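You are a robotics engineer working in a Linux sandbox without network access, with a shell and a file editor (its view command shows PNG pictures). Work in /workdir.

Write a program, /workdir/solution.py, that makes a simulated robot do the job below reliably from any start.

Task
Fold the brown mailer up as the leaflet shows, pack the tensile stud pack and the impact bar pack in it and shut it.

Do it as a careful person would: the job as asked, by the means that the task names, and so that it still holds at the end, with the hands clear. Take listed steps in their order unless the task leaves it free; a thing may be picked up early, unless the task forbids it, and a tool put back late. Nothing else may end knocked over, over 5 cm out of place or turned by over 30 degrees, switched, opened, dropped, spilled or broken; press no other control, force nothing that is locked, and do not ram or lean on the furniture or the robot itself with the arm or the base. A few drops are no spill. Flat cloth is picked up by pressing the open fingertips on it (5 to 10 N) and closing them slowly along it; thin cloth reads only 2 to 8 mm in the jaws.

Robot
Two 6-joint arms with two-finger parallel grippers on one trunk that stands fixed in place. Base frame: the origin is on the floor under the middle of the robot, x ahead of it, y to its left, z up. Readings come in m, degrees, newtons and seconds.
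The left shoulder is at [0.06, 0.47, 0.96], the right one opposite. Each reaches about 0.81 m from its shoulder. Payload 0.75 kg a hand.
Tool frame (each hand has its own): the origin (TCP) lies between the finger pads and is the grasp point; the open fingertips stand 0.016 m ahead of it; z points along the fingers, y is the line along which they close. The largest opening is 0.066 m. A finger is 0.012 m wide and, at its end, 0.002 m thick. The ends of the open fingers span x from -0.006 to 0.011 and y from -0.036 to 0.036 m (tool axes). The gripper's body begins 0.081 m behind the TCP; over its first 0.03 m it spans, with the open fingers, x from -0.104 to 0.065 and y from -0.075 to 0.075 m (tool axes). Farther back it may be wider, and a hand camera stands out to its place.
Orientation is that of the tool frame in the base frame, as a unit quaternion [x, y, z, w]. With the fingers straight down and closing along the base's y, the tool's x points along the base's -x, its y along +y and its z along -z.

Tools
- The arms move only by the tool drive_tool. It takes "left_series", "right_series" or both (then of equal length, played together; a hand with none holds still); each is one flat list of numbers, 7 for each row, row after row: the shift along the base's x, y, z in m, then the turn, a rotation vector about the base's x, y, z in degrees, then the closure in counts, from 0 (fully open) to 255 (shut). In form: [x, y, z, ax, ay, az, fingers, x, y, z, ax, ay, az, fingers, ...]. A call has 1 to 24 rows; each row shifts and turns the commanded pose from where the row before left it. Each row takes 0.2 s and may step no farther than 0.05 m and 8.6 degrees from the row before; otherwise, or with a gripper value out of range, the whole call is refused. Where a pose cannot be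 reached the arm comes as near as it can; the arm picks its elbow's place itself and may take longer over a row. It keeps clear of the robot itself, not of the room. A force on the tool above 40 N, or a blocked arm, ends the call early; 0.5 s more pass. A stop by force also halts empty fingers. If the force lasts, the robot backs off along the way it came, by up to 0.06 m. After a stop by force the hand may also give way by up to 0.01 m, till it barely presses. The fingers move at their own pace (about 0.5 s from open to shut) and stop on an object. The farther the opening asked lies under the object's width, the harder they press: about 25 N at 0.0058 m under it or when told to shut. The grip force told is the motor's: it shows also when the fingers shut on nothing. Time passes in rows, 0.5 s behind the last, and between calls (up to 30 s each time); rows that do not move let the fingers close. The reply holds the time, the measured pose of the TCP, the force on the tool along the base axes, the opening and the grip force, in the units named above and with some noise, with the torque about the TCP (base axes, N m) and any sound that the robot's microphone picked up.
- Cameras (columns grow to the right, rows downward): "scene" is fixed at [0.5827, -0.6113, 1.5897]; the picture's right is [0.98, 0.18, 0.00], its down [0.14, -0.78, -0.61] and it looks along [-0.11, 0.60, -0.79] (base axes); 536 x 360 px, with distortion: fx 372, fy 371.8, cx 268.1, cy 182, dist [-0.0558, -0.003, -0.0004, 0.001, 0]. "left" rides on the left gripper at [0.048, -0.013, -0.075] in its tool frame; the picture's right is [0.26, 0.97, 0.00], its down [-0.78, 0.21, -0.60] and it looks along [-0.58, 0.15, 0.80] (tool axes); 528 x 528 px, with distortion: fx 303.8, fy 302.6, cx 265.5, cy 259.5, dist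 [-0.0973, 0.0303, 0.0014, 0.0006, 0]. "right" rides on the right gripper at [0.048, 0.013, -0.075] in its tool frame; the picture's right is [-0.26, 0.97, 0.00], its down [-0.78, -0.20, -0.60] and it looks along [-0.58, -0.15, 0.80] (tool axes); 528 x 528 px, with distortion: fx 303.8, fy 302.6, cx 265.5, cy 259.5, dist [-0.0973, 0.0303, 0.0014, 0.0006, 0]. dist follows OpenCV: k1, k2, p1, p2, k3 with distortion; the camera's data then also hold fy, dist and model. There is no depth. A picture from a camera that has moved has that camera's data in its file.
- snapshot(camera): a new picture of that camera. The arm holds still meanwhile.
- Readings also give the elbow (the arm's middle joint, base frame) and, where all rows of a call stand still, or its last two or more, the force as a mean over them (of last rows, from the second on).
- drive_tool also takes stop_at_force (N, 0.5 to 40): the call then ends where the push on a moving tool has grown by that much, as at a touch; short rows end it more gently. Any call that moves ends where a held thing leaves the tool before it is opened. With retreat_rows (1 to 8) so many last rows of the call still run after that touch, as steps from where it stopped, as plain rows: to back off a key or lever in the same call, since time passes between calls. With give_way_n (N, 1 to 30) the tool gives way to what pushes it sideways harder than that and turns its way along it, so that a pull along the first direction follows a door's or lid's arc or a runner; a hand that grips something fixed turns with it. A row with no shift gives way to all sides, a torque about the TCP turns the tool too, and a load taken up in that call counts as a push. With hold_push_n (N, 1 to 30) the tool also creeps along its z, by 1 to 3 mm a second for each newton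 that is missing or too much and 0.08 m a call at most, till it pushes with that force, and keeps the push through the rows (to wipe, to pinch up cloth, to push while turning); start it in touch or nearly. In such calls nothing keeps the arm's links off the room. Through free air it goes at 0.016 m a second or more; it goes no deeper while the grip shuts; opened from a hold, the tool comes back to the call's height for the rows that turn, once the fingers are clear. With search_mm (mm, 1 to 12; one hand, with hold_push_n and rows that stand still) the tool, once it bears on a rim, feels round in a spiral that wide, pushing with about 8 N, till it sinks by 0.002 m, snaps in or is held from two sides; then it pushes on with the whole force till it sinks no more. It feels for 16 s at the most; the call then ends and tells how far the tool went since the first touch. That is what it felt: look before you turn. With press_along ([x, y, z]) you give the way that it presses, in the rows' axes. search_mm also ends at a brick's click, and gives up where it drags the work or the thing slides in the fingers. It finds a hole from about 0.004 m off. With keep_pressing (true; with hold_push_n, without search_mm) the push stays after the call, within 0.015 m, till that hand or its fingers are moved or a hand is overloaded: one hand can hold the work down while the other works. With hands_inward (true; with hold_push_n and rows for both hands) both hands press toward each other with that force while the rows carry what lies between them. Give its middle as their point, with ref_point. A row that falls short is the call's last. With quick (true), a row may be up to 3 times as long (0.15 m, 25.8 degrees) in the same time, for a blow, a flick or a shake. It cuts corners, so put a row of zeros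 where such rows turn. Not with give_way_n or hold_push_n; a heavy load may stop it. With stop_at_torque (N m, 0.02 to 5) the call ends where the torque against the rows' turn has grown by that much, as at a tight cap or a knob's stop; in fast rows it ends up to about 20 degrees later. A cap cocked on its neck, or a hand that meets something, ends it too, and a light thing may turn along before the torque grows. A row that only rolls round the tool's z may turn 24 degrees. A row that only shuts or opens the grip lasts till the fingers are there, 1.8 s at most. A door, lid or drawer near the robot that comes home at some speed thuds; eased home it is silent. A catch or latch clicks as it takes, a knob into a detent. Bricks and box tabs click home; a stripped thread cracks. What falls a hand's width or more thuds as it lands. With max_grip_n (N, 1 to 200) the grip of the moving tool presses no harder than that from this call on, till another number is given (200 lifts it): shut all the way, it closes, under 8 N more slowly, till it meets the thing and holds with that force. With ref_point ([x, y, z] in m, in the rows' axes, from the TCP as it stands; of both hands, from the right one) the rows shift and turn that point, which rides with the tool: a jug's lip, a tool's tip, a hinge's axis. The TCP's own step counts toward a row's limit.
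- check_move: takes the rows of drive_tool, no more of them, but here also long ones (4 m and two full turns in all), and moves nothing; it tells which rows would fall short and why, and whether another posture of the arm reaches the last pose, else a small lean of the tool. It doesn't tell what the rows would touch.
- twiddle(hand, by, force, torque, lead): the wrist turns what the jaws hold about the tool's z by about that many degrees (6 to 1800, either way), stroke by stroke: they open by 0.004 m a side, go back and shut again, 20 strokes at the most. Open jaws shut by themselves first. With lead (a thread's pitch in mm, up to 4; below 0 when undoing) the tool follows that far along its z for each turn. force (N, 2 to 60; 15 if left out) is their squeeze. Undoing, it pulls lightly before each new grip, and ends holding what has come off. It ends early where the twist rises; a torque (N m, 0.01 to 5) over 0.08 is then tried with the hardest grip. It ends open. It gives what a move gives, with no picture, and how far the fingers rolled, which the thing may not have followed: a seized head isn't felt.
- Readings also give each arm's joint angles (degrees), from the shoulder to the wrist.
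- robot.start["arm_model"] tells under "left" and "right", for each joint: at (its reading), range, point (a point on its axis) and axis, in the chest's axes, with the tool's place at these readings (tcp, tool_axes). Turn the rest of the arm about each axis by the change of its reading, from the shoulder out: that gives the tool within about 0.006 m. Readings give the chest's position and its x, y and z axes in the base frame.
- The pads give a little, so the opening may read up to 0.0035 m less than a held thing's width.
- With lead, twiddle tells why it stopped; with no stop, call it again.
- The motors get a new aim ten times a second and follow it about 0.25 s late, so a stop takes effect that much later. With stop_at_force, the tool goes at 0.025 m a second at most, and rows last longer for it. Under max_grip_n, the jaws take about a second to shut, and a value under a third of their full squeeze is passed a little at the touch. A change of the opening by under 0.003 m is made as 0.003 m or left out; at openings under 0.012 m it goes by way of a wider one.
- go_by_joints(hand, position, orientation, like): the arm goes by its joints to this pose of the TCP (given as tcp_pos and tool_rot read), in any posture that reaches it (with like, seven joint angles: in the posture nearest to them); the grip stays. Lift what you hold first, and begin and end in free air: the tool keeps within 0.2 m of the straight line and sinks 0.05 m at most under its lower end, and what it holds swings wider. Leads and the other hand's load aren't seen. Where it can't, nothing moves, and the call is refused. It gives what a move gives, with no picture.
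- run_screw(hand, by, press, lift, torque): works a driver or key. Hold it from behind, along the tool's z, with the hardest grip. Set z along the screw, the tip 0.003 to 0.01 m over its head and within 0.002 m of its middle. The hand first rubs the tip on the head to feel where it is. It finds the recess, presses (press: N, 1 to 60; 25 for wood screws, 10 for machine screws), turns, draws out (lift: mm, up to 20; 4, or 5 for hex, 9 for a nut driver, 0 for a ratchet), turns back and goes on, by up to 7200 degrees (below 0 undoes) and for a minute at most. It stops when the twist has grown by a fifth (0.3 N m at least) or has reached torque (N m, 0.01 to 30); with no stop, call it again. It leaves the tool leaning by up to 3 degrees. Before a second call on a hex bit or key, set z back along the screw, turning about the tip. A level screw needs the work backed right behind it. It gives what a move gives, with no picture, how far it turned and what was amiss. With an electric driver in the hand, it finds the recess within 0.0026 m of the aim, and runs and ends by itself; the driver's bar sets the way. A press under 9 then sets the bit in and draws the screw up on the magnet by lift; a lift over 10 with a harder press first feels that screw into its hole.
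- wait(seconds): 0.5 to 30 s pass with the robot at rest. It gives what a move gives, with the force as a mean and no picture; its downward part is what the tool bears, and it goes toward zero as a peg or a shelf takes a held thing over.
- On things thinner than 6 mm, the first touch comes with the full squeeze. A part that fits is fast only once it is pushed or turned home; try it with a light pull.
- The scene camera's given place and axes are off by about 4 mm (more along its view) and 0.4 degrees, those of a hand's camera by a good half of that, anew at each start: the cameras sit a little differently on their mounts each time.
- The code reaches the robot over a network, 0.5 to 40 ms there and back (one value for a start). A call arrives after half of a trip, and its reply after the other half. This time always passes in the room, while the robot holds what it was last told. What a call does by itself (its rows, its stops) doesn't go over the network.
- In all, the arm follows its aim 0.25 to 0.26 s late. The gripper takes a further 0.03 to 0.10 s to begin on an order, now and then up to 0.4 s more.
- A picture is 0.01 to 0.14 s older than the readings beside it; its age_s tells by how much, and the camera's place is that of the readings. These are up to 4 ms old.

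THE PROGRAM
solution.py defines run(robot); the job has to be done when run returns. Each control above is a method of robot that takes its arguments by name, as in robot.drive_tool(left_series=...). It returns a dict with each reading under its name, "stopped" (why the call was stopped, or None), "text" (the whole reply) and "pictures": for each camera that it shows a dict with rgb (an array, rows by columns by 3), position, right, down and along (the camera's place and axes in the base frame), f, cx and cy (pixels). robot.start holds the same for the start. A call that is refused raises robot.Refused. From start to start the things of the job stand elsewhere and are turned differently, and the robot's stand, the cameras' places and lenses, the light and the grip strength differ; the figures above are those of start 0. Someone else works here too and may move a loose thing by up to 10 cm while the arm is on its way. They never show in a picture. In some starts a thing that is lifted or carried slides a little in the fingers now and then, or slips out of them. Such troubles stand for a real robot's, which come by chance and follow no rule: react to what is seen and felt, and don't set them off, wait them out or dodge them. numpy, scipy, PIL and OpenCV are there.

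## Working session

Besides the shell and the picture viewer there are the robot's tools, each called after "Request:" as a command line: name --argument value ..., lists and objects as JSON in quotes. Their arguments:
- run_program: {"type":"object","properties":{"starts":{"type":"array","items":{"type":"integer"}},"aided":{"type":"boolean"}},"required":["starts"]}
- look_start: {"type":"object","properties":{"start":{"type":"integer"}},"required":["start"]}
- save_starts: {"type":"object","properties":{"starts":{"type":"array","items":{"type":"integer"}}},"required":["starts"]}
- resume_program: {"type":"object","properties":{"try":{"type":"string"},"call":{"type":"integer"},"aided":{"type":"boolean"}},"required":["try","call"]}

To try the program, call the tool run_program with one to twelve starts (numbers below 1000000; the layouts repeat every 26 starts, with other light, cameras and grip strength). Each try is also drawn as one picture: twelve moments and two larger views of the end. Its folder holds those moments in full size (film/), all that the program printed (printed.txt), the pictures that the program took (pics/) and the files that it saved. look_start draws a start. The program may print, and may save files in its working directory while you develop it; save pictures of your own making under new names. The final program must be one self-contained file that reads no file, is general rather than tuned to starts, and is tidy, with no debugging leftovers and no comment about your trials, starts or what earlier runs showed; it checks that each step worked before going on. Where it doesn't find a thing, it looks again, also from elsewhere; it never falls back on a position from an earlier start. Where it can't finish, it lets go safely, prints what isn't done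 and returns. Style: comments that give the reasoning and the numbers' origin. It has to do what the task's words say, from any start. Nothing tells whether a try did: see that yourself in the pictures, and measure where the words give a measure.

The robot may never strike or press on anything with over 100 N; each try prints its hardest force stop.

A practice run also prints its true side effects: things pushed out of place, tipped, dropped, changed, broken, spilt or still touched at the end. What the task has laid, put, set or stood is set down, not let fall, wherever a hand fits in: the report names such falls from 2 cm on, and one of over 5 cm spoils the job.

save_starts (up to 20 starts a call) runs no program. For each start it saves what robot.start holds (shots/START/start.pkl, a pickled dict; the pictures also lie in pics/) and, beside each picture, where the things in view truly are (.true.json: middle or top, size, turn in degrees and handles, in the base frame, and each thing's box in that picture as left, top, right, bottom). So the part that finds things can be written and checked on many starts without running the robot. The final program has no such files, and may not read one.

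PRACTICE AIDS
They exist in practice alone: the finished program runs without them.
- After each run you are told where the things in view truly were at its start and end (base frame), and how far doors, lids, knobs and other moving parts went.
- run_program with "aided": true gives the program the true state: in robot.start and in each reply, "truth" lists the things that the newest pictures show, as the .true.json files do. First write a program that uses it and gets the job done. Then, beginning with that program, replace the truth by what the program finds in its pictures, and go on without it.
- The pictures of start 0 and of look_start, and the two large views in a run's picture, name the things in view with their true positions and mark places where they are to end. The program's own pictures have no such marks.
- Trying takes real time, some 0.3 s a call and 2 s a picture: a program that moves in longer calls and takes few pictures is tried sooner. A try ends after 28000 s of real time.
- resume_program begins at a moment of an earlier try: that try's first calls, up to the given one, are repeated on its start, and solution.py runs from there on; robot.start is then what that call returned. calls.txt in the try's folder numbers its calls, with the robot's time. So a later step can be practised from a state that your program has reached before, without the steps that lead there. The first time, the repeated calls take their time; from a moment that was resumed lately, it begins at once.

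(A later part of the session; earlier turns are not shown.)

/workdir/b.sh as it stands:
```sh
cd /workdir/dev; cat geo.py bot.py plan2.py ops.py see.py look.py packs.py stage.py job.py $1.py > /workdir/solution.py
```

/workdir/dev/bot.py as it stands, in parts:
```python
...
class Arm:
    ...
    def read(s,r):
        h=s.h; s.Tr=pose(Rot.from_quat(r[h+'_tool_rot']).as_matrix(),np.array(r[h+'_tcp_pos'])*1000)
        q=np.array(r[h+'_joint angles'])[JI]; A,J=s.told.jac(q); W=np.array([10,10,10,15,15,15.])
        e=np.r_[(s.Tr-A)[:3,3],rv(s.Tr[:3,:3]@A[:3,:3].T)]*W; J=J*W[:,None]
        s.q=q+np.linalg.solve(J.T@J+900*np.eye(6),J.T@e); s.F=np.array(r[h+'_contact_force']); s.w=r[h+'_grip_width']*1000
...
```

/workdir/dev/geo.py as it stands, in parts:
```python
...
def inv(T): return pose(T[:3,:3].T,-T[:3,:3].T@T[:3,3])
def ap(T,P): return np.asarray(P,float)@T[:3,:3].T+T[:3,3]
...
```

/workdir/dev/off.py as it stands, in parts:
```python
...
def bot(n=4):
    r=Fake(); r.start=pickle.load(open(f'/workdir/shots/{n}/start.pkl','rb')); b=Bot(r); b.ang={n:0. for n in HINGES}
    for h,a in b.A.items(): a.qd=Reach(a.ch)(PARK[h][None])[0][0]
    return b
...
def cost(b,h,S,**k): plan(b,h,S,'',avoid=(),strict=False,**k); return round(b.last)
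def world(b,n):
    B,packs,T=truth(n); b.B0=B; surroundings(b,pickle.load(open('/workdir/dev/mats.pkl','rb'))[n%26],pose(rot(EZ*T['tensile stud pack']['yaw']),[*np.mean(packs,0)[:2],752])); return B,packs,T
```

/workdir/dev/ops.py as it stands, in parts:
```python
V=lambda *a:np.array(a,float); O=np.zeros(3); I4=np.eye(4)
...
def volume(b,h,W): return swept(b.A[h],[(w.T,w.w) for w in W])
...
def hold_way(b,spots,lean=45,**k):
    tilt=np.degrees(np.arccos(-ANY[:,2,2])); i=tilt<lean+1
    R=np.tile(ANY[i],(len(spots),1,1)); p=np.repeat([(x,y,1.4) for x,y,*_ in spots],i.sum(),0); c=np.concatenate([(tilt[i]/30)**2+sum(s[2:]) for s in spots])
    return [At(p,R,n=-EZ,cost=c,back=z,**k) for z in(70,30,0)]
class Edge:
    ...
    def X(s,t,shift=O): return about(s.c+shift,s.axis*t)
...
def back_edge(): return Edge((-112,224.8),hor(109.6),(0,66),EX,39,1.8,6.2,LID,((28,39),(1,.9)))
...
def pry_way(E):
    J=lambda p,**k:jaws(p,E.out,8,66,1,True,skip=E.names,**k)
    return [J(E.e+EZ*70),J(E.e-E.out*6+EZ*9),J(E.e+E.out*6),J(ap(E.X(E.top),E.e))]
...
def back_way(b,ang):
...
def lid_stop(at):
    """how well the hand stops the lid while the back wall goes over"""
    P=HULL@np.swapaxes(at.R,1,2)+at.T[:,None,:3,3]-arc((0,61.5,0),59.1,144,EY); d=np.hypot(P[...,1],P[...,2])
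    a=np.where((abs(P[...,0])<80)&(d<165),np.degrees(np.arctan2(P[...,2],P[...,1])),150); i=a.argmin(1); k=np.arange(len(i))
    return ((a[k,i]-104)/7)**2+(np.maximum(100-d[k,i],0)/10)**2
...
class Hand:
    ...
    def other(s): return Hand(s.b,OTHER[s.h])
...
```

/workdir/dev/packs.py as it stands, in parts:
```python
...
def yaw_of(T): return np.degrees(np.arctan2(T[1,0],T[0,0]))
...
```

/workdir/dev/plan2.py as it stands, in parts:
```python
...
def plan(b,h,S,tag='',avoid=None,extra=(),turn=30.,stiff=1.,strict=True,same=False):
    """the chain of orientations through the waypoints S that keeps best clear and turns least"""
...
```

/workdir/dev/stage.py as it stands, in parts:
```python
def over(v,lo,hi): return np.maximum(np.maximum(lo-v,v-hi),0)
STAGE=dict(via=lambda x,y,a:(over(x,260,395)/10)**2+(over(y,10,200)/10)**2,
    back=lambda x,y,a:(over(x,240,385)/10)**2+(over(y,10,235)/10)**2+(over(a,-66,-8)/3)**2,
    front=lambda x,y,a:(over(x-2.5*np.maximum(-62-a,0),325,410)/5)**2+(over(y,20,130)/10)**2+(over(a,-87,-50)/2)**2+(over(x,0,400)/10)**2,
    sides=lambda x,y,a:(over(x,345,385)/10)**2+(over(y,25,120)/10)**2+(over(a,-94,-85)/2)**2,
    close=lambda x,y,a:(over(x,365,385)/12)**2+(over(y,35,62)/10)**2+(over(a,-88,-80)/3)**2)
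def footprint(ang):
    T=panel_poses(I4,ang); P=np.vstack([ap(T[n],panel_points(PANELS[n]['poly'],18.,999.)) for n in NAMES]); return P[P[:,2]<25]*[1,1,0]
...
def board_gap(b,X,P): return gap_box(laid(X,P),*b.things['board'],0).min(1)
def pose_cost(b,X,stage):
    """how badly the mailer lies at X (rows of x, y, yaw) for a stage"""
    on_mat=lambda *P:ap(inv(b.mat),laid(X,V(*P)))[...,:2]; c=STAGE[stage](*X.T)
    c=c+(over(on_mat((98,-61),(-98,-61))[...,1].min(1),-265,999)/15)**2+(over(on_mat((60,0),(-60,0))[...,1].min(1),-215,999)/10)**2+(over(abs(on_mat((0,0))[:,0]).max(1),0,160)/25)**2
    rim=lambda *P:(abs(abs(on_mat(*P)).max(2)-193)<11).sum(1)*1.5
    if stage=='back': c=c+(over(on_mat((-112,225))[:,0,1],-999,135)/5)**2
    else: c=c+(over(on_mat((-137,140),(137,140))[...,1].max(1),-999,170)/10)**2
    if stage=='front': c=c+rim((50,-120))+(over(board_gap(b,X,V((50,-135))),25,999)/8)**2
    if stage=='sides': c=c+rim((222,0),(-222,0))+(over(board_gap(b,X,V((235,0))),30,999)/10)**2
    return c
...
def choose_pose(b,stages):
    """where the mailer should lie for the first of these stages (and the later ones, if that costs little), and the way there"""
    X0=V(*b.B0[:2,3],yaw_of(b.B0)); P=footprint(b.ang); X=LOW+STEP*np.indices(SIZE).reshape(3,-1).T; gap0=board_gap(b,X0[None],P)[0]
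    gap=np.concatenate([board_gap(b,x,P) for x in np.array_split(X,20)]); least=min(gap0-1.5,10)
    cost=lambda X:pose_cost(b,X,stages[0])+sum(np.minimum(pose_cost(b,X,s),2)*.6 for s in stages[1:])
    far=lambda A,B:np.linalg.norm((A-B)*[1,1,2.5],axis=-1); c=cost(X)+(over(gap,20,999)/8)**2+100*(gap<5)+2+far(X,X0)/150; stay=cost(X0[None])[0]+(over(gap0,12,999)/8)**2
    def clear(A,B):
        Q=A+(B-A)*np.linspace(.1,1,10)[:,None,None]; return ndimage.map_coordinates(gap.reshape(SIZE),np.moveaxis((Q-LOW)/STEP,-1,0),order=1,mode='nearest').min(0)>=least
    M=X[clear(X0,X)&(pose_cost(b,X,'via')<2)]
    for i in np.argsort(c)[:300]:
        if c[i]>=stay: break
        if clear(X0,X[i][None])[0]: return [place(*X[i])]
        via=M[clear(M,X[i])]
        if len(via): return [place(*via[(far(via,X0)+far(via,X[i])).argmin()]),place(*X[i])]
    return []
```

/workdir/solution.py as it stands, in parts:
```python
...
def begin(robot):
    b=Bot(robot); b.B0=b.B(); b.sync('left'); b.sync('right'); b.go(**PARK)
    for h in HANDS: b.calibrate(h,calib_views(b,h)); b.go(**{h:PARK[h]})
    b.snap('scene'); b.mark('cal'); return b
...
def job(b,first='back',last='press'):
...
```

```bash
cd /workdir/dev; cat maps3.py | head -32; cat > /tmp/t2b.py <<'E'
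exec(open('/workdir/dev/off.py').read())
for n in map(int,sys.argv[1:]):
    b=bot(n); world(b,n); X=V(*b.B0[:2,3],yaw_of(b.B0))[None]; s=Hand(b,'left'); E=back_edge(); o=[n,X[0].round(),'stage',STAGE['back'](*X.T).round(1),'all',pose_cost(b,X,'back').round(1),'gap',board_gap(b,X,footprint(b.ang)).round(),'wing y',ap(inv(b.mat)@b.B0,(-112,225,0))[1].round()]
    P=s.plan(pry_way(E),avoid=(),same=True,strict=False); o+=[round(b.last),b.low]; W=s.plan(back_way(b,dict(back=7,lid=1)),avoid=(),strict=False); o+=[round(b.last),b.low]
    S=hold_way(b,[(-20+dx,y,abs(dx)/30+(y+40)/25) for dx in(0,30,60) for y in(-48,-32,-16)],lean=54); S[-1].cost=S[-1].cost+lid_stop(S[-1]); s.other.plan(S,avoid=volume(b,s.h,P+W[:-4]),same=True,strict=False); o+=[round(b.last),b.low]
    print(*o,flush=True)
E
OMP_NUM_THREADS=1 python3 /tmp/t2b.py $(seq 0 12) > /tmp/a.txt 2>&1 & OMP_NUM_THREADS=1 python3 /tmp/t2b.py $(seq 13 25) > /tmp/b.txt 2>&1; wait; cat /tmp/a.txt /tmp/b.txt
```

```text
exec(open('/workdir/dev/off.py').read())
import itertools
b=bot(4); L,R=Hand(b,'left'),Hand(b,'right'); Z={n:0. for n in HINGES}
def P(s,S,**k):
    k.setdefault('avoid',()); W=s.plan(S,strict=False,**k); return W,b.last
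def front():
    b.ang={**Z,'back':87,'lid':-22}; best=1e9
    for x,lean in((50,36),(70,36),(35,27),(60,18),(25,45)):
        S=pry_way(front_edge(x)); S[0].cost=S[0].cost+((np.degrees(np.arcsin(-S[0].R[:,0,2]))-lean)/4)**2; W,c=P(R,S,same=True)
        if c<best: best=min(best,c+P(L,hold_way(b,[(x-dx,y,dx/40) for dx in(25,42) for y in(0,20,35)]),avoid=volume(b,'right',W),same=True)[1])
        if best<25: break
    W,c=P(R,front_way(b,78,25)); x=78
    return best,c,P(L,hold_way(b,[(xx,y,abs(xx-x+60)/15) for xx in(0,-20,-40,-60) for y in(12,28)]),avoid=volume(b,'right',W),same=True,extra=[card(b.B0,{**b.ang,'front':t},('front','fearL')) for t in(125,150)])[1]
def mid():
    o=[]
    for s in(R,L):
        k=s.h[0].upper(); b.ang={**Z,'back':87,'front':86,'lid':-22}; o.append(P(s,ear_way(b,'bear'+k))[1]); b.ang['bear'+k]=90; o.append(P(s,ear_way(b,'fear'+k))[1])
    b.ang={**Z,'back':80,'front':80,'lid':-22,**{n:90 for n in HINGES if 'ear' in n}}
    for s in(R,L):
        D=Side(s.h[0].upper()); o.append(P(s,pry_way(side_edge(D.k)),same=True)[1]+P(s,D.lift(dict(zip(D.names,(0,2,16)))))[1]+P(s,D.roll(dict(zip(D.names,(42,3,18)))))[1])
    return o+[P(L,brace_way(-1),same=True)[1]]
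def end():
    b.ang={n:90. for n in HINGES}; b.ang.update(wingL=0,wingR=0,tuck=0,lid=-22); o=[]
    A=Pack('',TENSILE,pose(rot(EZ*30),[560,-150,756])); I=Pack('',IMPACT,A.T)
    for Pk,goal in((A,pose(p=[0,4,10])),(I,pose(rot(EZ*90),[30,-19,10]))): o.append(P(R,carry_way(b,Pk,b.B0@goal,ap(b.B0,[190,-20,0]),b.B0[2,3]+85),same=True)[1])
    o+=[P(L,wing_way(b,'L',-22),same=True)[1],P(R,wing_way(b,'R',-2),same=True)[1]]
    b.ang.update(wingL=88,wingR=88,lid=52); o.append(P(R,tuck_way(b,'R'),same=True)[1]); b.ang['tuck']=50; o.append(P(R,corner_way(b,1),same=True)[1]); return o
job=sys.argv[1]
G={'front':((320,350,380,410),(20,70,120,170),(-50,-62,-74,-86)),'mid':((335,360,385),(20,55,90,125),(-76,-86,-96)),'end':((345,365,385),(-10,20,50,80),(-76,-86,-96))}[job]
for x,y,yaw in itertools.product(*G):
    b.B0=place(x,y,yaw); print(x,y,yaw,*[round(c) for c in globals()[job]()],flush=True)
0 [348. 115. -66.] stage [0.] all [47.9] gap [83.] wing y 170.0 0 {} 558 {'things': -41, 'body': 11} 3 {'plate': 15}
1 [301. 149. -55.] stage [0.] all [11.] gap [54.] wing y 152.0 0 {} 162 {'things': -13, 'body': 11, 'touch': 6} 5 {}
2 [339. 100. -67.] stage [0.1] all [20.1] gap [38.] wing y 157.0 0 {} 300 {'things': -29, 'body': 11} 5 {}
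3 [346. 182. -46.] stage [0.] all [5.1] gap [21.] wing y 146.0 0 {} 35 {'things': 3, 'body': 11, 'touch': 7} 8 {'limit': 6}
4 [371.  27. -53.] stage [0.] all [25.1] gap [28.] wing y 160.0 0 {} 275 {'things': -18, 'body': 11, 'touch': 7} 1 {}
5 [304. 164. -47.] stage [0.] all [11.] gap [7.] wing y 152.0 0 {} 141 {'things': -2, 'body': 11, 'touch': 7} 6 {}
6 [348.  91. -61.] stage [0.] all [11.2] gap [3.] wing y 152.0 0 {} 278 {'things': -23, 'body': 11} 3 {'plate': 15}
7 [298. 138. -23.] stage [0.] all [0.] gap [13.] wing y 66.0 0 {} 14 {'body': 11} 3 {}
8 [317.  75. -27.] stage [0.] all [0.] gap [70.] wing y 98.0 0 {} 14 {'body': 11} 1 {}
9 [370.  32. -33.] stage [0.] all [0.] gap [75.] wing y 74.0 0 {} 13 {'body': 11} 1 {}
10 [340.  20.  -8.] stage [0.] all [0.] gap [23.] wing y 13.0 0 {} 26 {'body': 11} 1 {}
11 [355. 146. -78.] stage [16.] all [23.7] gap [28.] wing y 149.0 0 {} 274 {'limit': 6, 'things': -21, 'body': 11} 5 {}
12 [276.  62. -38.] stage [0.] all [0.] gap [43.] wing y 96.0 0 {} 13 {'body': 11} 5 {}
13 [283.  95. -68.] stage [0.4] all [38.6] gap [19.] wing y 166.0 0 {} 435 {'things': -36, 'body': 11} 8 {}
14 [352.  89. -40.] stage [0.] all [0.] gap [15.] wing y 115.0 0 {} 13 {'body': 11} 1 {}
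15 [338.  52. -27.] stage [0.] all [0.] gap [15.] wing y 98.0 0 {} 13 {'body': 11} 1 {}
16 [270. 146. -34.] stage [0.] all [0.] gap [12.] wing y 89.0 0 {} 13 {'body': 11} 5 {}
17 [334. 153. -71.] stage [2.8] all [4.7] gap [46.] wing y 142.0 0 {} 149 {'things': -14, 'body': 11} 5 {}
18 [246. 156. -45.] stage [0.] all [15.8] gap [13.] wing y 155.0 0 {} 141 {'things': -2, 'body': 11, 'touch': 7} 9 {}
19 [299.  62. -43.] stage [0.] all [0.] gap [68.] wing y 123.0 0 {} 16 {'body': 11} 5 {}
20 [328. 115. -16.] stage [0.] all [0.] gap [45.] wing y 44.0 0 {} 15 {'body': 11} 1 {}
21 [369. 101. -62.] stage [0.] all [48.3] gap [20.] wing y 170.0 0 {} 555 {'things': -39, 'body': 11} 1 {}
22 [355.  45. -29.] stage [0.] all [0.] gap [2.] wing y 72.0 0 {} 13 {'body': 11} 1 {}
23 [328.  38. -22.] stage [0.] all [0.] gap [30.] wing y 69.0 0 {} 15 {'body': 11} 1 {}
24 [301. 231. -28.] stage [0.] all [0.] gap [21.] wing y 103.0 0 {} 13 {'body': 11} 16 {'limit': 4}
25 [380. 102. -56.] stage [0.] all [0.] gap [2.] wing y 128.0 0 {} 25 {'things': 1, 'body': 11} 1 {}
```

```bash
cd /workdir/dev; python3 - <<'E'
s=open('stage.py').read()
s=s.replace("+100*(gap<5)+2+far(X,X0)/150; stay=cost(X0[None])[0]+(over(gap0,12,999)/8)**2","+100*(gap<5)+(4 if stages[0]=='back' else 2)+far(X,X0)/150; stay=cost(X0[None])[0]+(over(gap0,12,999)/8)**2*(stages[0]!='back')")
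s=s.replace("(over(on_mat((-112,225))[:,0,1],-999,135)/5)**2","(over(on_mat((-112,225))[:,0,1],-999,118)/5)**2")
open('stage.py','w').write(s)
E
cat > e50.py <<'E'
def main(robot):
    b=begin(robot); job(b)
E
cd ..; sh b.sh e50; python3 -c "import ast;ast.parse(open('solution.py').read())"; (for i in $(seq 1 200); do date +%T; free -m | sed -n 2p; ps -eo pcpu,rss,time,cmd --sort=-rss | head -4 | cut -c1-100; sleep 15; done > /tmp/mon.txt 2>&1 &)
```

```text
(no output)
```

Request:
run_program --starts '[0,1,7,8,10,11,14,19]' --aided true

```text
start 0: the program ran to its end; ended at 443 s after 216 calls; force stops 0; side effects: none; picture: runs/082_start0/film.png
truly, at the start (base frame, m): brown mailer middle [0.348, 0.115, 0.741], turned -66.0 degrees; tensile stud pack middle [0.628, -0.234, 0.756], turned 173.0 degrees; brown mailer inside top [0.351, 0.117, 0.743], turned -66.0 degrees; impact bar pack middle [0.639, -0.139, 0.756], turned 173.0 degrees; brown mailer front wall middle [0.265, 0.079, 0.741], turned to 0.0 degrees (shut 90.0, open 0.0); brown mailer left outer wall middle [0.296, 0.232, 0.741], turned to 0.0 degrees (shut 90.0, open 0.0); brown mailer back wall middle [0.431, 0.152, 0.741], turned to -0.0 degrees (shut 90.0, open 0.0); brown mailer left front ear middle [0.216, 0.191, 0.741], turned to -0.0 degrees (shut 90.0, open 0.0); brown mailer left wall top middle [0.283, 0.262, 0.741], turned to 0.0 degrees (shut 90.0, open 0.0); brown mailer left back ear middle [0.38, 0.263, 0.741], turned to 0.0 degrees (shut 90.0, open 0.0); brown mailer right outer wall middle [0.399, -0.002, 0.741], turned to 0.0 degrees (shut 90.0, open 0.0); brown mailer left inner wall middle [0.27, 0.292, 0.741], turned to 0.0 degrees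 (shut 90.0, open 0.0); brown mailer right front ear middle [0.315, -0.033, 0.741], turned to -0.0 degrees (shut 90.0, open 0.0); brown mailer right back ear middle [0.479, 0.04, 0.741], turned to 0.0 degrees (shut 90.0, open 0.0); brown mailer lid middle [0.513, 0.188, 0.741], turned to -0.0 degrees (shut 90.0, open 0.0); brown mailer right wall top middle [0.413, -0.032, 0.741], turned to 0.0 degrees (shut 90.0, open 0.0)
truly, at the end (base frame, m): brown mailer middle [0.348, 0.115, 0.741], turned -66.0 degrees; tensile stud pack middle [0.628, -0.234, 0.756], turned 173.0 degrees; brown mailer inside top [0.351, 0.117, 0.743], turned -66.0 degrees; impact bar pack middle [0.639, -0.139, 0.756], turned 173.0 degrees; brown mailer left back ear middle [0.38, 0.263, 0.741], turned to 0.0 degrees (shut 90.0, open 0.0); brown mailer left wall top middle [0.283, 0.262, 0.741], turned to 0.0 degrees (shut 90.0, open 0.0); brown mailer left inner wall middle [0.27, 0.292, 0.741], turned to 0.0 degrees (shut 90.0, open 0.0); brown mailer left outer wall middle [0.296, 0.232, 0.741], turned to 0.0 degrees (shut 90.0, open 0.0); brown mailer left lid wing middle [0.47, 0.288, 0.741], turned to 0.0 degrees (shut 90.0, open 0.0); brown mailer left front ear middle [0.216, 0.191, 0.741], turned to -0.0 degrees (shut 90.0, open 0.0); brown mailer back wall middle [0.431, 0.152, 0.741], turned to -0.0 degrees (shut 90.0, open 0.0); brown mailer lid middle [0.513, 0.188, 0.741], turned to -0.0 degrees (shut 90.0, open 0.0); brown mailer front wall middle [0.265, 0.079, 0.741], turned to 0.0 degrees (shut 90.0, open 0.0); brown mailer right inner wall middle [0.426, -0.061, 0.741], turned to 0.0 degrees (shut 90.0, open 0.0); brown mailer tuck flap middle [0.591, 0.223, 0.741],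 turned to -0.0 degrees (shut 90.0, open 0.0); brown mailer right front ear middle [0.315, -0.033, 0.741], turned to -0.0 degrees (shut 90.0, open 0.0)
truly, parts that move: brown mailer front wall turns from 90 (shut) to 0 (open) degrees: 0 at the start, 0 to 0 on the way, 0 at the end; brown mailer left outer wall turns from 90 (shut) to 0 (open) degrees: 0 at the start, 0 to 0 on the way, 0 at the end; brown mailer back wall turns from 90 (shut) to 0 (open) degrees: -0 at the start, -0 to -0 on the way, -0 at the end; brown mailer left front ear turns from 90 (shut) to 0 (open) degrees: -0 at the start, -0 to -0 on the way, -0 at the end; brown mailer left wall top turns from 90 (shut) to 0 (open) degrees: 0 at the start, 0 to 0 on the way, 0 at the end; brown mailer left back ear turns from 90 (shut) to 0 (open) degrees: 0 at the start, 0 to 0 on the way, 0 at the end; brown mailer right outer wall turns from 90 (shut) to 0 (open) degrees: 0 at the start, 0 to 0 on the way, 0 at the end; brown mailer left inner wall turns from 90 (shut) to 0 (open) degrees: 0 at the start, 0 to 0 on the way, 0 at the end

start 1: the program ran to its end; ended at 502 s after 310 calls; force stops 1, the hardest at 42 N; side effects: none; picture: runs/082_start1/film.png
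truly, at the start (base frame, m): brown mailer middle [0.301, 0.149, 0.741], turned -55.0 degrees; tensile stud pack middle [0.538, -0.149, 0.756], turned 150.0 degrees; brown mailer inside top [0.304, 0.151, 0.743], turned -55.0 degrees; impact bar pack middle [0.586, -0.066, 0.756], turned 150.0 degrees; brown mailer back wall middle [0.375, 0.202, 0.741], turned to -0.0 degrees (shut 90.0, open 0.0); brown mailer left back ear middle [0.303, 0.301, 0.741], turned to 0.0 degrees (shut 90.0, open 0.0); brown mailer lid middle [0.448, 0.253, 0.741], turned to -0.0 degrees (shut 90.0, open 0.0); brown mailer left lid wing middle [0.386, 0.343, 0.741], turned to 0.0 degrees (shut 90.0, open 0.0); brown mailer left outer wall middle [0.227, 0.254, 0.741], turned to 0.0 degrees (shut 90.0, open 0.0); brown mailer left wall top middle [0.208, 0.28, 0.741], turned to 0.0 degrees (shut 90.0, open 0.0); brown mailer right back ear middle [0.444, 0.101, 0.741], turned to 0.0 degrees (shut 90.0, open 0.0); brown mailer right lid wing middle [0.512, 0.165, 0.741], turned to 0.0 degrees (shut 90.0, open 0.0); brown mailer left inner wall middle [0.189, 0.307, 0.741], turned to 0.0 degrees (shut 90.0, open 0.0); brown mailer front wall middle [0.227, 0.097, 0.741], turned to 0.0 degrees (shut 90.0, open 0.0); brown mailer tuck flap middle [0.518, 0.303, 0.741], turned to -0.0 degrees (shut 90.0, open 0.0); brown mailer right outer wall middle [0.375, 0.045, 0.741], turned to 0.0 degrees (shut 90.0, open 0.0)
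truly, at the end (base frame, m): brown mailer middle [0.365, 0.111, 0.741], turned -82.0 degrees; tensile stud pack middle [0.538, -0.149, 0.756], turned 150.0 degrees; brown mailer inside top [0.369, 0.111, 0.743], turned -82.0 degrees; impact bar pack middle [0.586, -0.066, 0.756], turned 150.0 degrees; brown mailer right inner wall middle [0.393, -0.08, 0.742], turned to -0.0 degrees (shut 90.0, open 0.0); brown mailer right wall top middle [0.388, -0.048, 0.742], turned to 0.1 degrees (shut 90.0, open 0.0); brown mailer left lid wing middle [0.47, 0.235, 0.838], turned to -20.3 degrees (shut 90.0, open 0.0); brown mailer right outer wall middle [0.384, -0.016, 0.742], turned to 0.4 degrees (shut 90.0, open 0.0); brown mailer right front ear middle [0.294, -0.023, 0.742], turned to 0.4 degrees (shut 90.0, open 0.0); brown mailer right lid wing middle [0.5, 0.022, 0.838], turned to -17.7 degrees (shut 90.0, open 0.0); brown mailer right back ear middle [0.454, 0.001, 0.768], turned to -10.5 degrees (shut 90.0, open 0.0); brown mailer left back ear middle [0.426, 0.24, 0.767], turned to -26.9 degrees (shut 90.0, open 0.0); brown mailer lid middle [0.479, 0.128, 0.842], turned to -33.5 degrees (shut 90.0, open 0.0); brown mailer left wall top middle [0.342, 0.27, 0.742], turned to 0.1 degrees (shut 90.0, open 0.0); brown mailer left inner wall middle [0.337, 0.302, 0.742], turned to -0.0 degrees (shut 90.0, open 0.0); brown mailer left outer wall middle [0.346, 0.237, 0.742], turned to 0.3 degrees (shut 90.0, open 0.0)
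truly, parts that move: brown mailer back wall turns from 90 (shut) to 0 (open) degrees: -0 at the start, -0 to 145 on the way, 78.8 at the end; brown mailer left back ear turns from 90 (shut) to 0 (open) degrees: 0 at the start, -55.2 to 0 on the way, -26.9 at the end; brown mailer lid turns from 90 (shut) to 0 (open) degrees: -0 at the start, -62.5 to 42.3 on the way, -33.5 at the end; brown mailer left lid wing turns from 90 (shut) to 0 (open) degrees: 0 at the start, -38.6 to 12.2 on the way, -20.3 at the end; brown mailer left outer wall turns from 90 (shut) to 0 (open) degrees: 0 at the start, 0 to 0.3 on the way, 0.3 at the end; brown mailer left wall top turns from 90 (shut) to 0 (open) degrees: 0 at the start, 0 to 0.1 on the way, 0.1 at the end; brown mailer right back ear turns from 90 (shut) to 0 (open) degrees: 0 at the start, -23.9 to 0 on the way, -10.5 at the end; brown mailer right lid wing turns from 90 (shut) to 0 (open) degrees: 0 at the start, -37.1 to 0 on the way, -17.7 at the end

start 7: the program ran to its end; ended at 564 s after 322 calls; force stops 0; side effects: none; picture: runs/082_start7/film.png
truly, at the start (base frame, m): brown mailer middle [0.298, 0.138, 0.741], turned -23.0 degrees; tensile stud pack middle [0.596, -0.137, 0.756], turned -166.0 degrees; brown mailer inside top [0.299, 0.142, 0.743], turned -23.0 degrees; impact bar pack middle [0.573, -0.044, 0.756], turned -166.0 degrees; brown mailer right front ear middle [0.375, 0.008, 0.741], turned to -0.0 degrees (shut 90.0, open 0.0); brown mailer front wall middle [0.262, 0.054, 0.741], turned to 0.0 degrees (shut 90.0, open 0.0); brown mailer back wall middle [0.333, 0.222, 0.741], turned to -0.0 degrees (shut 90.0, open 0.0); brown mailer right outer wall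 middle [0.416, 0.088, 0.741], turned to 0.0 degrees (shut 90.0, open 0.0); brown mailer right wall top middle [0.446, 0.075, 0.741], turned to 0.0 degrees (shut 90.0, open 0.0); brown mailer right inner wall middle [0.476, 0.063, 0.741], turned to 0.0 degrees (shut 90.0, open 0.0); brown mailer right back ear middle [0.445, 0.173, 0.741], turned to 0.0 degrees (shut 90.0, open 0.0); brown mailer left back ear middle [0.22, 0.268, 0.741], turned to 0.0 degrees (shut 90.0, open 0.0); brown mailer left outer wall middle [0.18, 0.188, 0.741], turned to 0.0 degrees (shut 90.0, open 0.0); brown mailer lid middle [0.368, 0.304, 0.741], turned to -0.0 degrees (shut 90.0, open 0.0); dispatch board middle [0.584, -0.09, 0.744], turned -166.0 degrees; brown mailer left wall top middle [0.15, 0.201, 0.741], turned to 0.0 degrees (shut 90.0, open 0.0)
truly, at the end (base frame, m): brown mailer middle [0.443, 0.137, 0.795], turned -114.0 degrees; tensile stud pack middle [0.596, -0.137, 0.756], turned -166.0 degrees; brown mailer inside top [0.446, 0.135, 0.792], turned -114.0 degrees; impact bar pack middle [0.573, -0.044, 0.756], turned -166.0 degrees; brown mailer left front ear middle [0.442, 0.27, 0.866], turned to 0.2 degrees (shut 90.0, open 0.0); brown mailer right inner wall middle [0.365, -0.04, 0.795], turned to 0.4 degrees (shut 90.0, open 0.0); brown mailer right front ear middle [0.344, 0.047, 0.866], turned to 0.8 degrees (shut 90.0, open 0.0); brown mailer right wall top middle [0.378, -0.011, 0.795], turned to 0.3 degrees (shut 90.0, open 0.0); brown mailer front wall middle [0.392, 0.159, 0.867], turned to 1.0 degrees (shut 90.0, open 0.0); brown mailer right outer wall middle [0.391, 0.019, 0.795], turned to 0.2 degrees (shut 90.0, open 0.0); brown mailer right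 back ear middle [0.453, -0.002, 0.752], turned to -6.5 degrees (shut 90.0, open 0.0); brown mailer right lid wing middle [0.541, -0.026, 0.767], turned to 0.3 degrees (shut 90.0, open 0.0); brown mailer left outer wall middle [0.495, 0.254, 0.795], turned to 0.1 degrees (shut 90.0, open 0.0); brown mailer left wall top middle [0.508, 0.284, 0.795], turned to 1.1 degrees (shut 90.0, open 0.0); brown mailer left inner wall middle [0.522, 0.313, 0.795], turned to 1.1 degrees (shut 90.0, open 0.0); dispatch board middle [0.584, -0.09, 0.744], turned -166.0 degrees
truly, parts that move: brown mailer right front ear turns from 90 (shut) to 0 (open) degrees: -0 at the start, -0 to 2.2 on the way, 0.8 at the end; brown mailer front wall turns from 90 (shut) to 0 (open) degrees: 0 at the start, 0 to 1.3 on the way, 1 at the end; brown mailer back wall turns from 90 (shut) to 0 (open) degrees: -0 at the start, -0 to 145.3 on the way, 70.5 at the end; brown mailer right outer wall turns from 90 (shut) to 0 (open) degrees: 0 at the start, 0 to 0.7 on the way, 0.2 at the end; brown mailer right wall top turns from 90 (shut) to 0 (open) degrees: 0 at the start, 0 to 0.3 on the way, 0.3 at the end; brown mailer right inner wall turns from 90 (shut) to 0 (open) degrees: 0 at the start, 0 to 0.4 on the way, 0.4 at the end; brown mailer right back ear turns from 90 (shut) to 0 (open) degrees: 0 at the start, -24.6 to 0 on the way, -6.5 at the end; brown mailer left back ear turns from 90 (shut) to 0 (open) degrees: 0 at the start, -24.6 to 0 on the way, -6.3 at the end

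start 8: the program ran to its end; ended at 64 s after 33 calls; force stops 0; side effects: none; picture: runs/082_start8/film.png
truly, at the start (base frame, m): brown mailer middle [0.317, 0.075, 0.741], turned -27.0 degrees; tensile stud pack middle [0.583, -0.206, 0.756], turned 89.0 degrees; brown mailer inside top [0.319, 0.079, 0.743], turned -27.0 degrees; impact bar pack middle [0.679, -0.208, 0.756], turned 89.0 degrees; brown mailer back wall middle [0.359, 0.156, 0.741], turned to -0.0 degrees (shut 90.0, open 0.0); brown mailer left back ear middle [0.25, 0.211, 0.741], turned to 0.0 degrees (shut 90.0, open 0.0); brown mailer lid middle [0.4, 0.236, 0.741], turned to -0.0 degrees (shut 90.0, open 0.0); brown mailer left outer wall middle [0.203, 0.134, 0.741], turned to 0.0 degrees (shut 90.0, open 0.0); brown mailer right back ear middle [0.467, 0.099, 0.741], turned to 0.0 degrees (shut 90.0, open 0.0); brown mailer front wall middle [0.275, -0.005, 0.741], turned to 0.0 degrees (shut 90.0, open 0.0); brown mailer right outer wall middle [0.431, 0.017, 0.741], turned to 0.0 degrees (shut 90.0, open 0.0); brown mailer left wall top middle [0.174, 0.149, 0.741], turned to 0.0 degrees (shut 90.0, open 0.0); brown mailer left lid wing middle [0.304, 0.287, 0.741], turned to 0.0 degrees (shut 90.0, open 0.0); brown mailer right lid wing middle [0.497, 0.187, 0.741], turned to 0.0 degrees (shut 90.0, open 0.0); brown mailer left front ear middle [0.167, 0.052, 0.741], turned to -0.0 degrees (shut 90.0, open 0.0); brown mailer right wall top middle [0.46, 0.001, 0.741], turned to 0.0 degrees (shut 90.0, open 0.0)
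truly, at the end (base frame, m): brown mailer middle [0.317, 0.075, 0.741], turned -27.0 degrees; tensile stud pack middle [0.583, -0.206, 0.756], turned 89.0 degrees; brown mailer inside top [0.319, 0.079, 0.743], turned -27.0 degrees; impact bar pack middle [0.679, -0.208, 0.756], turned 89.0 degrees; brown mailer left lid wing middle [0.304, 0.287, 0.741], turned to 0.0 degrees (shut 90.0, open 0.0); brown mailer left back ear middle [0.25, 0.211, 0.741], turned to 0.0 degrees (shut 90.0, open 0.0); brown mailer left inner wall middle [0.145, 0.164, 0.741], turned to 0.0 degrees (shut 90.0, open 0.0); brown mailer left wall top middle [0.174, 0.149, 0.741], turned to 0.0 degrees (shut 90.0, open 0.0); brown mailer left outer wall middle [0.203, 0.134, 0.741], turned to 0.0 degrees (shut 90.0, open 0.0); brown mailer lid middle [0.4, 0.236, 0.741], turned to -0.0 degrees (shut 90.0, open 0.0); brown mailer tuck flap middle [0.439, 0.312, 0.741], turned to -0.0 degrees (shut 90.0, open 0.0); brown mailer right front ear middle [0.384, -0.061, 0.741], turned to -0.0 degrees (shut 90.0, open 0.0); brown mailer back wall middle [0.359, 0.156, 0.741], turned to -0.0 degrees (shut 90.0, open 0.0); brown mailer left front ear middle [0.167, 0.052, 0.741], turned to -0.0 degrees (shut 90.0, open 0.0); brown mailer front wall middle [0.275, -0.005, 0.741], turned to 0.0 degrees (shut 90.0, open 0.0); dispatch board middle [0.631, -0.207, 0.744], turned 89.0 degrees
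truly, parts that move: brown mailer back wall turns from 90 (shut) to 0 (open) degrees: -0 at the start, -0 to -0 on the way, -0 at the end; brown mailer left back ear turns from 90 (shut) to 0 (open) degrees: 0 at the start, 0 to 0 on the way, 0 at the end; brown mailer lid turns from 90 (shut) to 0 (open) degrees: -0 at the start, -0 to -0 on the way, -0 at the end; brown mailer left outer wall turns from 90 (shut) to 0 (open) degrees: 0 at the start, 0 to 0 on the way, 0 at the end; brown mailer right back ear turns from 90 (shut) to 0 (open) degrees: 0 at the start, 0 to 0 on the way, 0 at the end; brown mailer front wall turns from 90 (shut) to 0 (open) degrees: 0 at the start, 0 to 0 on the way, 0 at the end; brown mailer right outer wall turns from 90 (shut) to 0 (open) degrees: 0 at the start, 0 to 0 on the way, 0 at the end; brown mailer left wall top turns from 90 (shut) to 0 (open) degrees: 0 at the start, 0 to 0 on the way, 0 at the end

start 10: the program ran to its end; ended at 419 s after 210 calls; force stops 0; side effects: none; picture: runs/082_start10/film.png
truly, at the start (base frame, m): brown mailer middle [0.34, 0.02, 0.741], turned -8.0 degrees; tensile stud pack middle [0.594, -0.153, 0.756], turned 65.0 degrees; brown mailer inside top [0.34, 0.024, 0.743], turned -8.0 degrees; impact bar pack middle [0.681, -0.193, 0.756], turned 65.0 degrees; brown mailer front wall middle [0.327, -0.07, 0.741], turned to 0.0 degrees (shut 90.0, open 0.0); brown mailer right front ear middle [0.449, -0.085, 0.741], turned to -0.0 degrees (shut 90.0, open 0.0); brown mailer left back ear middle [0.23, 0.126, 0.741], turned to 0.0 degrees (shut 90.0, open 0.0); brown mailer left outer wall middle [0.213, 0.038, 0.741], turned to 0.0 degrees (shut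 90.0, open 0.0); brown mailer back wall middle [0.352, 0.111, 0.741], turned to -0.0 degrees (shut 90.0, open 0.0); brown mailer left wall top middle [0.18, 0.042, 0.741], turned to 0.0 degrees (shut 90.0, open 0.0); brown mailer left front ear middle [0.206, -0.052, 0.741], turned to -0.0 degrees (shut 90.0, open 0.0); brown mailer right outer wall middle [0.466, 0.003, 0.741], turned to 0.0 degrees (shut 90.0, open 0.0); brown mailer left lid wing middle [0.256, 0.215, 0.741], turned to 0.0 degrees (shut 90.0, open 0.0); brown mailer left inner wall middle [0.148, 0.046, 0.741], turned to 0.0 degrees (shut 90.0, open 0.0); brown mailer right wall top middle [0.499, -0.001, 0.741], turned to 0.0 degrees (shut 90.0, open 0.0); brown mailer lid middle [0.364, 0.199, 0.741], turned to -0.0 degrees (shut 90.0, open 0.0)
truly, at the end (base frame, m): brown mailer middle [0.34, 0.02, 0.741], turned -8.0 degrees; tensile stud pack middle [0.594, -0.153, 0.756], turned 65.0 degrees; brown mailer inside top [0.34, 0.024, 0.743], turned -8.0 degrees; impact bar pack middle [0.681, -0.193, 0.756], turned 65.0 degrees; brown mailer tuck flap middle [0.375, 0.284, 0.741], turned to -0.0 degrees (shut 90.0, open 0.0); brown mailer lid middle [0.364, 0.199, 0.741], turned to -0.0 degrees (shut 90.0, open 0.0); brown mailer left lid wing middle [0.256, 0.215, 0.741], turned to 0.0 degrees (shut 90.0, open 0.0); brown mailer right lid wing middle [0.472, 0.186, 0.741], turned to 0.0 degrees (shut 90.0, open 0.0); brown mailer back wall middle [0.352, 0.111, 0.741], turned to -0.0 degrees (shut 90.0, open 0.0); brown mailer left back ear middle [0.23, 0.126, 0.741], turned to 0.0 degrees (shut 90.0, open 0.0); brown mailer front wall middle [0.327, -0.07, 0.741], turned to 0.0 degrees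 (shut 90.0, open 0.0); brown mailer right front ear middle [0.449, -0.085, 0.741], turned to -0.0 degrees (shut 90.0, open 0.0); brown mailer right back ear middle [0.473, 0.093, 0.741], turned to 0.0 degrees (shut 90.0, open 0.0); brown mailer left front ear middle [0.206, -0.052, 0.741], turned to -0.0 degrees (shut 90.0, open 0.0); brown mailer left outer wall middle [0.213, 0.038, 0.741], turned to 0.0 degrees (shut 90.0, open 0.0); brown mailer left wall top middle [0.18, 0.042, 0.741], turned to 0.0 degrees (shut 90.0, open 0.0)
truly, parts that move: brown mailer front wall turns from 90 (shut) to 0 (open) degrees: 0 at the start, 0 to 0 on the way, 0 at the end; brown mailer right front ear turns from 90 (shut) to 0 (open) degrees: -0 at the start, -0 to -0 on the way, -0 at the end; brown mailer left back ear turns from 90 (shut) to 0 (open) degrees: 0 at the start, 0 to 0 on the way, 0 at the end; brown mailer left outer wall turns from 90 (shut) to 0 (open) degrees: 0 at the start, 0 to 0 on the way, 0 at the end; brown mailer back wall turns from 90 (shut) to 0 (open) degrees: -0 at the start, -0 to -0 on the way, -0 at the end; brown mailer left wall top turns from 90 (shut) to 0 (open) degrees: 0 at the start, 0 to 0 on the way, 0 at the end; brown mailer left front ear turns from 90 (shut) to 0 (open) degrees: -0 at the start, -0 to -0 on the way, -0 at the end; brown mailer right outer wall turns from 90 (shut) to 0 (open) degrees: 0 at the start, 0 to 0 on the way, 0 at the end

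start 11: the program ran to its end; ended at 869 s after 454 calls; force stops 0; side effects: none; picture: runs/082_start11/film.png
truly, at the start (base frame, m): brown mailer middle [0.355, 0.146, 0.741], turned -78.0 degrees; tensile stud pack middle [0.649, -0.082, 0.756], turned -69.0 degrees; brown mailer inside top [0.359, 0.147, 0.743], turned -78.0 degrees; impact bar pack middle [0.559, -0.116, 0.756], turned -69.0 degrees; brown mailer left outer wall middle [0.328, 0.271, 0.741], turned to 0.0 degrees (shut 90.0, open 0.0); brown mailer back wall middle [0.444, 0.166, 0.741], turned to -0.0 degrees (shut 90.0, open 0.0); brown mailer left back ear middle [0.417, 0.285, 0.741], turned to 0.0 degrees (shut 90.0, open 0.0); brown mailer left wall top middle [0.321, 0.303, 0.741], turned to 0.0 degrees (shut 90.0, open 0.0); brown mailer front wall middle [0.267, 0.127, 0.741], turned to 0.0 degrees (shut 90.0, open 0.0); brown mailer left front ear middle [0.241, 0.246, 0.741], turned to -0.0 degrees (shut 90.0, open 0.0); brown mailer left inner wall middle [0.314, 0.335, 0.741], turned to 0.0 degrees (shut 90.0, open 0.0); brown mailer left lid wing middle [0.509, 0.292, 0.741], turned to 0.0 degrees (shut 90.0, open 0.0); brown mailer lid middle [0.532, 0.185, 0.741], turned to -0.0 degrees (shut 90.0, open 0.0); brown mailer right outer wall middle [0.383, 0.021, 0.741], turned to 0.0 degrees (shut 90.0, open 0.0); brown mailer right back ear middle [0.469, 0.046, 0.741], turned to 0.0 degrees (shut 90.0, open 0.0); brown mailer right front ear middle [0.294, 0.008, 0.741], turned to -0.0 degrees (shut 90.0, open 0.0)
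truly, at the end (base frame, m): brown mailer middle [0.325, 0.042, 0.795], turned -84.0 degrees; tensile stud pack middle [0.649, -0.082, 0.756], turned -69.0 degrees; brown mailer inside top [0.328, 0.042, 0.792], turned -84.0 degrees; impact bar pack middle [0.559, -0.116, 0.756], turned -69.0 degrees; brown mailer left front ear middle [0.321, 0.148, 0.846], turned to 66.8 degrees (shut 90.0, open 0.0); brown mailer right front ear middle [0.344, -0.052, 0.844], turned to 88.0 degrees (shut 90.0, open 0.0); brown mailer right wall top middle [0.381, -0.091, 0.818], turned to 38.0 degrees (shut 90.0, open 0.0); brown mailer right inner wall middle [0.392, -0.064, 0.826], turned to 68.4 degrees (shut 90.0, open 0.0); brown mailer right outer wall middle [0.357, -0.073, 0.805], turned to 47.9 degrees (shut 90.0, open 0.0); brown mailer left inner wall middle [0.307, 0.234, 0.797], turned to 1.3 degrees (shut 90.0, open 0.0); brown mailer left wall top middle [0.308, 0.202, 0.796], turned to 1.2 degrees (shut 90.0, open 0.0); brown mailer left outer wall middle [0.311, 0.169, 0.796], turned to 1.1 degrees (shut 90.0, open 0.0); brown mailer left back ear middle [0.363, 0.148, 0.775], turned to 76.5 degrees (shut 90.0, open 0.0); brown mailer front wall middle [0.318, 0.041, 0.866], turned to 81.6 degrees (shut 90.0, open 0.0); brown mailer right back ear middle [0.384, -0.049, 0.775], turned to 86.4 degrees (shut 90.0, open 0.0); brown mailer left lid wing middle [0.46, 0.166, 0.754], turned to 1.0 degrees (shut 90.0, open 0.0)
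truly, parts that move: brown mailer left outer wall turns from 90 (shut) to 0 (open) degrees: 0 at the start, 0 to 1.1 on the way, 1.1 at the end; brown mailer back wall turns from 90 (shut) to 0 (open) degrees: -0 at the start, -0 to 147.5 on the way, 77 at the end; brown mailer left back ear turns from 90 (shut) to 0 (open) degrees: 0 at the start, -30.6 to 152.4 on the way, 76.5 at the end; brown mailer left wall top turns from 90 (shut) to 0 (open) degrees: 0 at the start, 0 to 1.2 on the way, 1.2 at the end; brown mailer front wall turns from 90 (shut) to 0 (open) degrees: 0 at the start, 0 to 138 on the way, 81.6 at the end; brown mailer left front ear turns from 90 (shut) to 0 (open) degrees: -0 at the start, -6.9 to 154 on the way, 66.8 at the end; brown mailer left inner wall turns from 90 (shut) to 0 (open) degrees: 0 at the start, 0 to 1.3 on the way, 1.3 at the end; brown mailer left lid wing turns from 90 (shut) to 0 (open) degrees: 0 at the start, 0 to 6.9 on the way, 1 at the end

start 14: the program ran to its end; ended at 587 s after 295 calls; force stops 0; side effects: none; picture: runs/082_start14/film.png
truly, at the start (base frame, m): brown mailer middle [0.352, 0.089, 0.741], turned -40.0 degrees; tensile stud pack middle [0.612, -0.082, 0.756], turned 30.0 degrees; brown mailer inside top [0.355, 0.092, 0.743], turned -40.0 degrees; impact bar pack middle [0.661, -0.165, 0.756], turned 30.0 degrees; brown mailer left outer wall middle [0.254, 0.171, 0.741], turned to 0.0 degrees (shut 90.0, open 0.0); brown mailer left back ear middle [0.315, 0.236, 0.741], turned to 0.0 degrees (shut 90.0, open 0.0); brown mailer left wall top middle [0.228, 0.192, 0.741], turned to 0.0 degrees (shut 90.0, open 0.0); brown mailer back wall middle [0.41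, 0.159, 0.741], turned to -0.0 degrees (shut 90.0, open 0.0); brown mailer left inner wall middle [0.203, 0.212, 0.741], turned to 0.0 degrees (shut 90.0, open 0.0); brown mailer left front ear middle [0.201, 0.098, 0.741], turned to -0.0 degrees (shut 90.0, open 0.0); brown mailer left lid wing middle [0.384, 0.298, 0.741], turned to 0.0 degrees (shut 90.0, open 0.0); brown mailer front wall middle [0.294, 0.019, 0.741], turned to 0.0 degrees (shut 90.0, open 0.0); brown mailer lid middle [0.467, 0.228, 0.741], turned to -0.0 degrees (shut 90.0, open 0.0); brown mailer right back ear middle [0.503, 0.08, 0.741], turned to 0.0 degrees (shut 90.0, open 0.0); brown mailer right outer wall middle [0.451, 0.007, 0.741], turned to 0.0 degrees (shut 90.0, open 0.0); brown mailer tuck flap middle [0.522, 0.294, 0.741], turned to -0.0 degrees (shut 90.0, open 0.0)
truly, at the end (base frame, m): brown mailer middle [0.365, 0.107, 0.741], turned -45.0 degrees; tensile stud pack middle [0.614, -0.081, 0.756], turned 29.0 degrees; brown mailer inside top [0.368, 0.109, 0.743], turned -45.0 degrees; impact bar pack middle [0.662, -0.164, 0.756], turned 29.0 degrees; brown mailer left lid wing middle [0.361, 0.256, 0.853], turned to 1.3 degrees (shut 90.0, open 0.0); brown mailer right front ear middle [0.394, -0.037, 0.763], turned to -1.4 degrees (shut 90.0, open 0.0); brown mailer right inner wall middle [0.501, -0.031, 0.742], turned to -0.0 degrees (shut 90.0, open 0.0); brown mailer tuck flap middle [0.467, 0.207, 0.927], turned to 0.0 degrees (shut 90.0, open 0.0); brown mailer right wall top middle [0.478, -0.008, 0.742], turned to -0.0 degrees (shut 90.0, open 0.0); brown mailer left back ear middle [0.331, 0.244, 0.768], turned to -12.8 degrees (shut 90.0, open 0.0); brown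 mailer right outer wall middle [0.455, 0.016, 0.742], turned to 0.0 degrees (shut 90.0, open 0.0); brown mailer lid middle [0.437, 0.178, 0.852], turned to -18.1 degrees (shut 90.0, open 0.0); brown mailer left inner wall middle [0.229, 0.244, 0.742], turned to -0.0 degrees (shut 90.0, open 0.0); brown mailer left wall top middle [0.252, 0.221, 0.742], turned to -0.0 degrees (shut 90.0, open 0.0); brown mailer left outer wall middle [0.275, 0.198, 0.742], turned to 0.1 degrees (shut 90.0, open 0.0); dispatch board middle [0.638, -0.123, 0.744], turned 29.0 degrees
truly, parts that move: brown mailer left outer wall turns from 90 (shut) to 0 (open) degrees: 0 at the start, 0 to 0.1 on the way, 0.1 at the end; brown mailer left back ear turns from 90 (shut) to 0 (open) degrees: 0 at the start, -27.4 to 0 on the way, -12.8 at the end; brown mailer left wall top turns from 90 (shut) to 0 (open) degrees: 0 at the start, 0 to 0 on the way, -0 at the end; brown mailer back wall turns from 90 (shut) to 0 (open) degrees: -0 at the start, -0 to 146.1 on the way, 79.1 at the end; brown mailer left inner wall turns from 90 (shut) to 0 (open) degrees: 0 at the start, 0 to 0 on the way, -0 at the end; brown mailer left front ear turns from 90 (shut) to 0 (open) degrees: -0 at the start, -0 to 0.1 on the way, 0.1 at the end; brown mailer left lid wing turns from 90 (shut) to 0 (open) degrees: 0 at the start, 0 to 7.7 on the way, 1.3 at the end; brown mailer front wall turns from 90 (shut) to 0 (open) degrees: 0 at the start, 0 to 87.4 on the way, 50.1 at the end

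start 19: the program ran to its end; ended at 370 s after 198 calls; force stops 1, the hardest at 40 N; side effects: none; picture: runs/082_start19/film.png
truly, at the start (base frame, m): brown mailer middle [0.299, 0.062, 0.741], turned -43.0 degrees; tensile stud pack middle [0.626, -0.254, 0.756], turned -167.0 degrees; brown mailer inside top [0.302, 0.065, 0.743], turned -43.0 degrees; impact bar pack middle [0.604, -0.16, 0.756], turned -167.0 degrees; brown mailer back wall middle [0.361, 0.129, 0.741], turned to -0.0 degrees (shut 90.0, open 0.0); brown mailer right back ear middle [0.45, 0.045, 0.741], turned to 0.0 degrees (shut 90.0, open 0.0); brown mailer right outer wall middle [0.393, -0.025, 0.741], turned to 0.0 degrees (shut 90.0, open 0.0); brown mailer lid middle [0.422, 0.194, 0.741], turned to -0.0 degrees (shut 90.0, open 0.0); brown mailer front wall middle [0.238, -0.005, 0.741], turned to 0.0 degrees (shut 90.0, open 0.0); brown mailer left back ear middle [0.271, 0.211, 0.741], turned to 0.0 degrees (shut 90.0, open 0.0); brown mailer left outer wall middle [0.206, 0.149, 0.741], turned to 0.0 degrees (shut 90.0, open 0.0); brown mailer right wall top middle [0.417, -0.047, 0.741], turned to 0.0 degrees (shut 90.0, open 0.0); brown mailer right lid wing middle [0.503, 0.121, 0.741], turned to 0.0 degrees (shut 90.0, open 0.0); brown mailer right front ear middle [0.328, -0.087, 0.741], turned to -0.0 degrees (shut 90.0, open 0.0); brown mailer left wall top middle [0.182, 0.171, 0.741], turned to 0.0 degrees (shut 90.0, open 0.0); brown mailer right inner wall middle [0.441, -0.069, 0.741], turned to 0.0 degrees (shut 90.0, open 0.0)
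truly, at the end (base frame, m): brown mailer middle [0.319, -0.013, 0.741], turned -38.0 degrees; tensile stud pack middle [0.626, -0.254, 0.756], turned -167.0 degrees; brown mailer inside top [0.321, -0.01, 0.743], turned -38.0 degrees; impact bar pack middle [0.604, -0.16, 0.756], turned -167.0 degrees; brown mailer left lid wing middle [0.314, 0.159, 0.83], turned to 1.0 degrees (shut 90.0, open 0.0); brown mailer tuck flap middle [0.442, 0.147, 0.88], turned to 9.3 degrees (shut 90.0, open 0.0); brown mailer right front ear middle [0.36, -0.159, 0.742], turned to 0.1 degrees (shut 90.0, open 0.0); brown mailer front wall middle [0.263, -0.085, 0.742], turned to 0.2 degrees (shut 90.0, open 0.0); brown mailer right outer wall middle [0.42, -0.092, 0.742], turned to 0.0 degrees (shut 90.0, open 0.0); brown mailer lid middle [0.4, 0.092, 0.829], turned to -36.0 degrees (shut 90.0, open 0.0); brown mailer right wall top middle [0.446, -0.112, 0.742], turned to 0.0 degrees (shut 90.0, open 0.0); brown mailer right inner wall middle [0.471, -0.131, 0.742], turned to -0.0 degrees (shut 90.0, open 0.0); brown mailer right back ear middle [0.462, -0.027, 0.766], turned to -11.0 degrees (shut 90.0, open 0.0); brown mailer left back ear middle [0.269, 0.122, 0.766], turned to -11.0 degrees (shut 90.0, open 0.0); brown mailer right lid wing middle [0.487, 0.026, 0.83], turned to -1.4 degrees (shut 90.0, open 0.0); brown mailer back wall middle [0.363, 0.044, 0.769], turned to 69.1 degrees (shut 90.0, open 0.0)
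truly, parts that move: brown mailer back wall turns from 90 (shut) to 0 (open) degrees: -0 at the start, -0 to 139.8 on the way, 69.1 at the end; brown mailer right back ear turns from 90 (shut) to 0 (open) degrees: 0 at the start, -15.9 to 0 on the way, -11 at the end; brown mailer right outer wall turns from 90 (shut) to 0 (open) degrees: 0 at the start, 0 to 0.2 on the way, 0 at the end; brown mailer lid turns from 90 (shut) to 0 (open) degrees: -0 at the start, -80.7 to 37.9 on the way, -36 at the end; brown mailer front wall turns from 90 (shut) to 0 (open) degrees: 0 at the start, 0 to 0.2 on the way, 0.2 at the end; brown mailer left back ear turns from 90 (shut) to 0 (open) degrees: 0 at the start, -15.9 to 0 on the way, -11 at the end; brown mailer left outer wall turns from 90 (shut) to 0 (open) degrees: 0 at the start, 0 to 0.1 on the way, 0 at the end; brown mailer right wall top turns from 90 (shut) to 0 (open) degrees: 0 at the start, 0 to 0 on the way, 0 at the end
```

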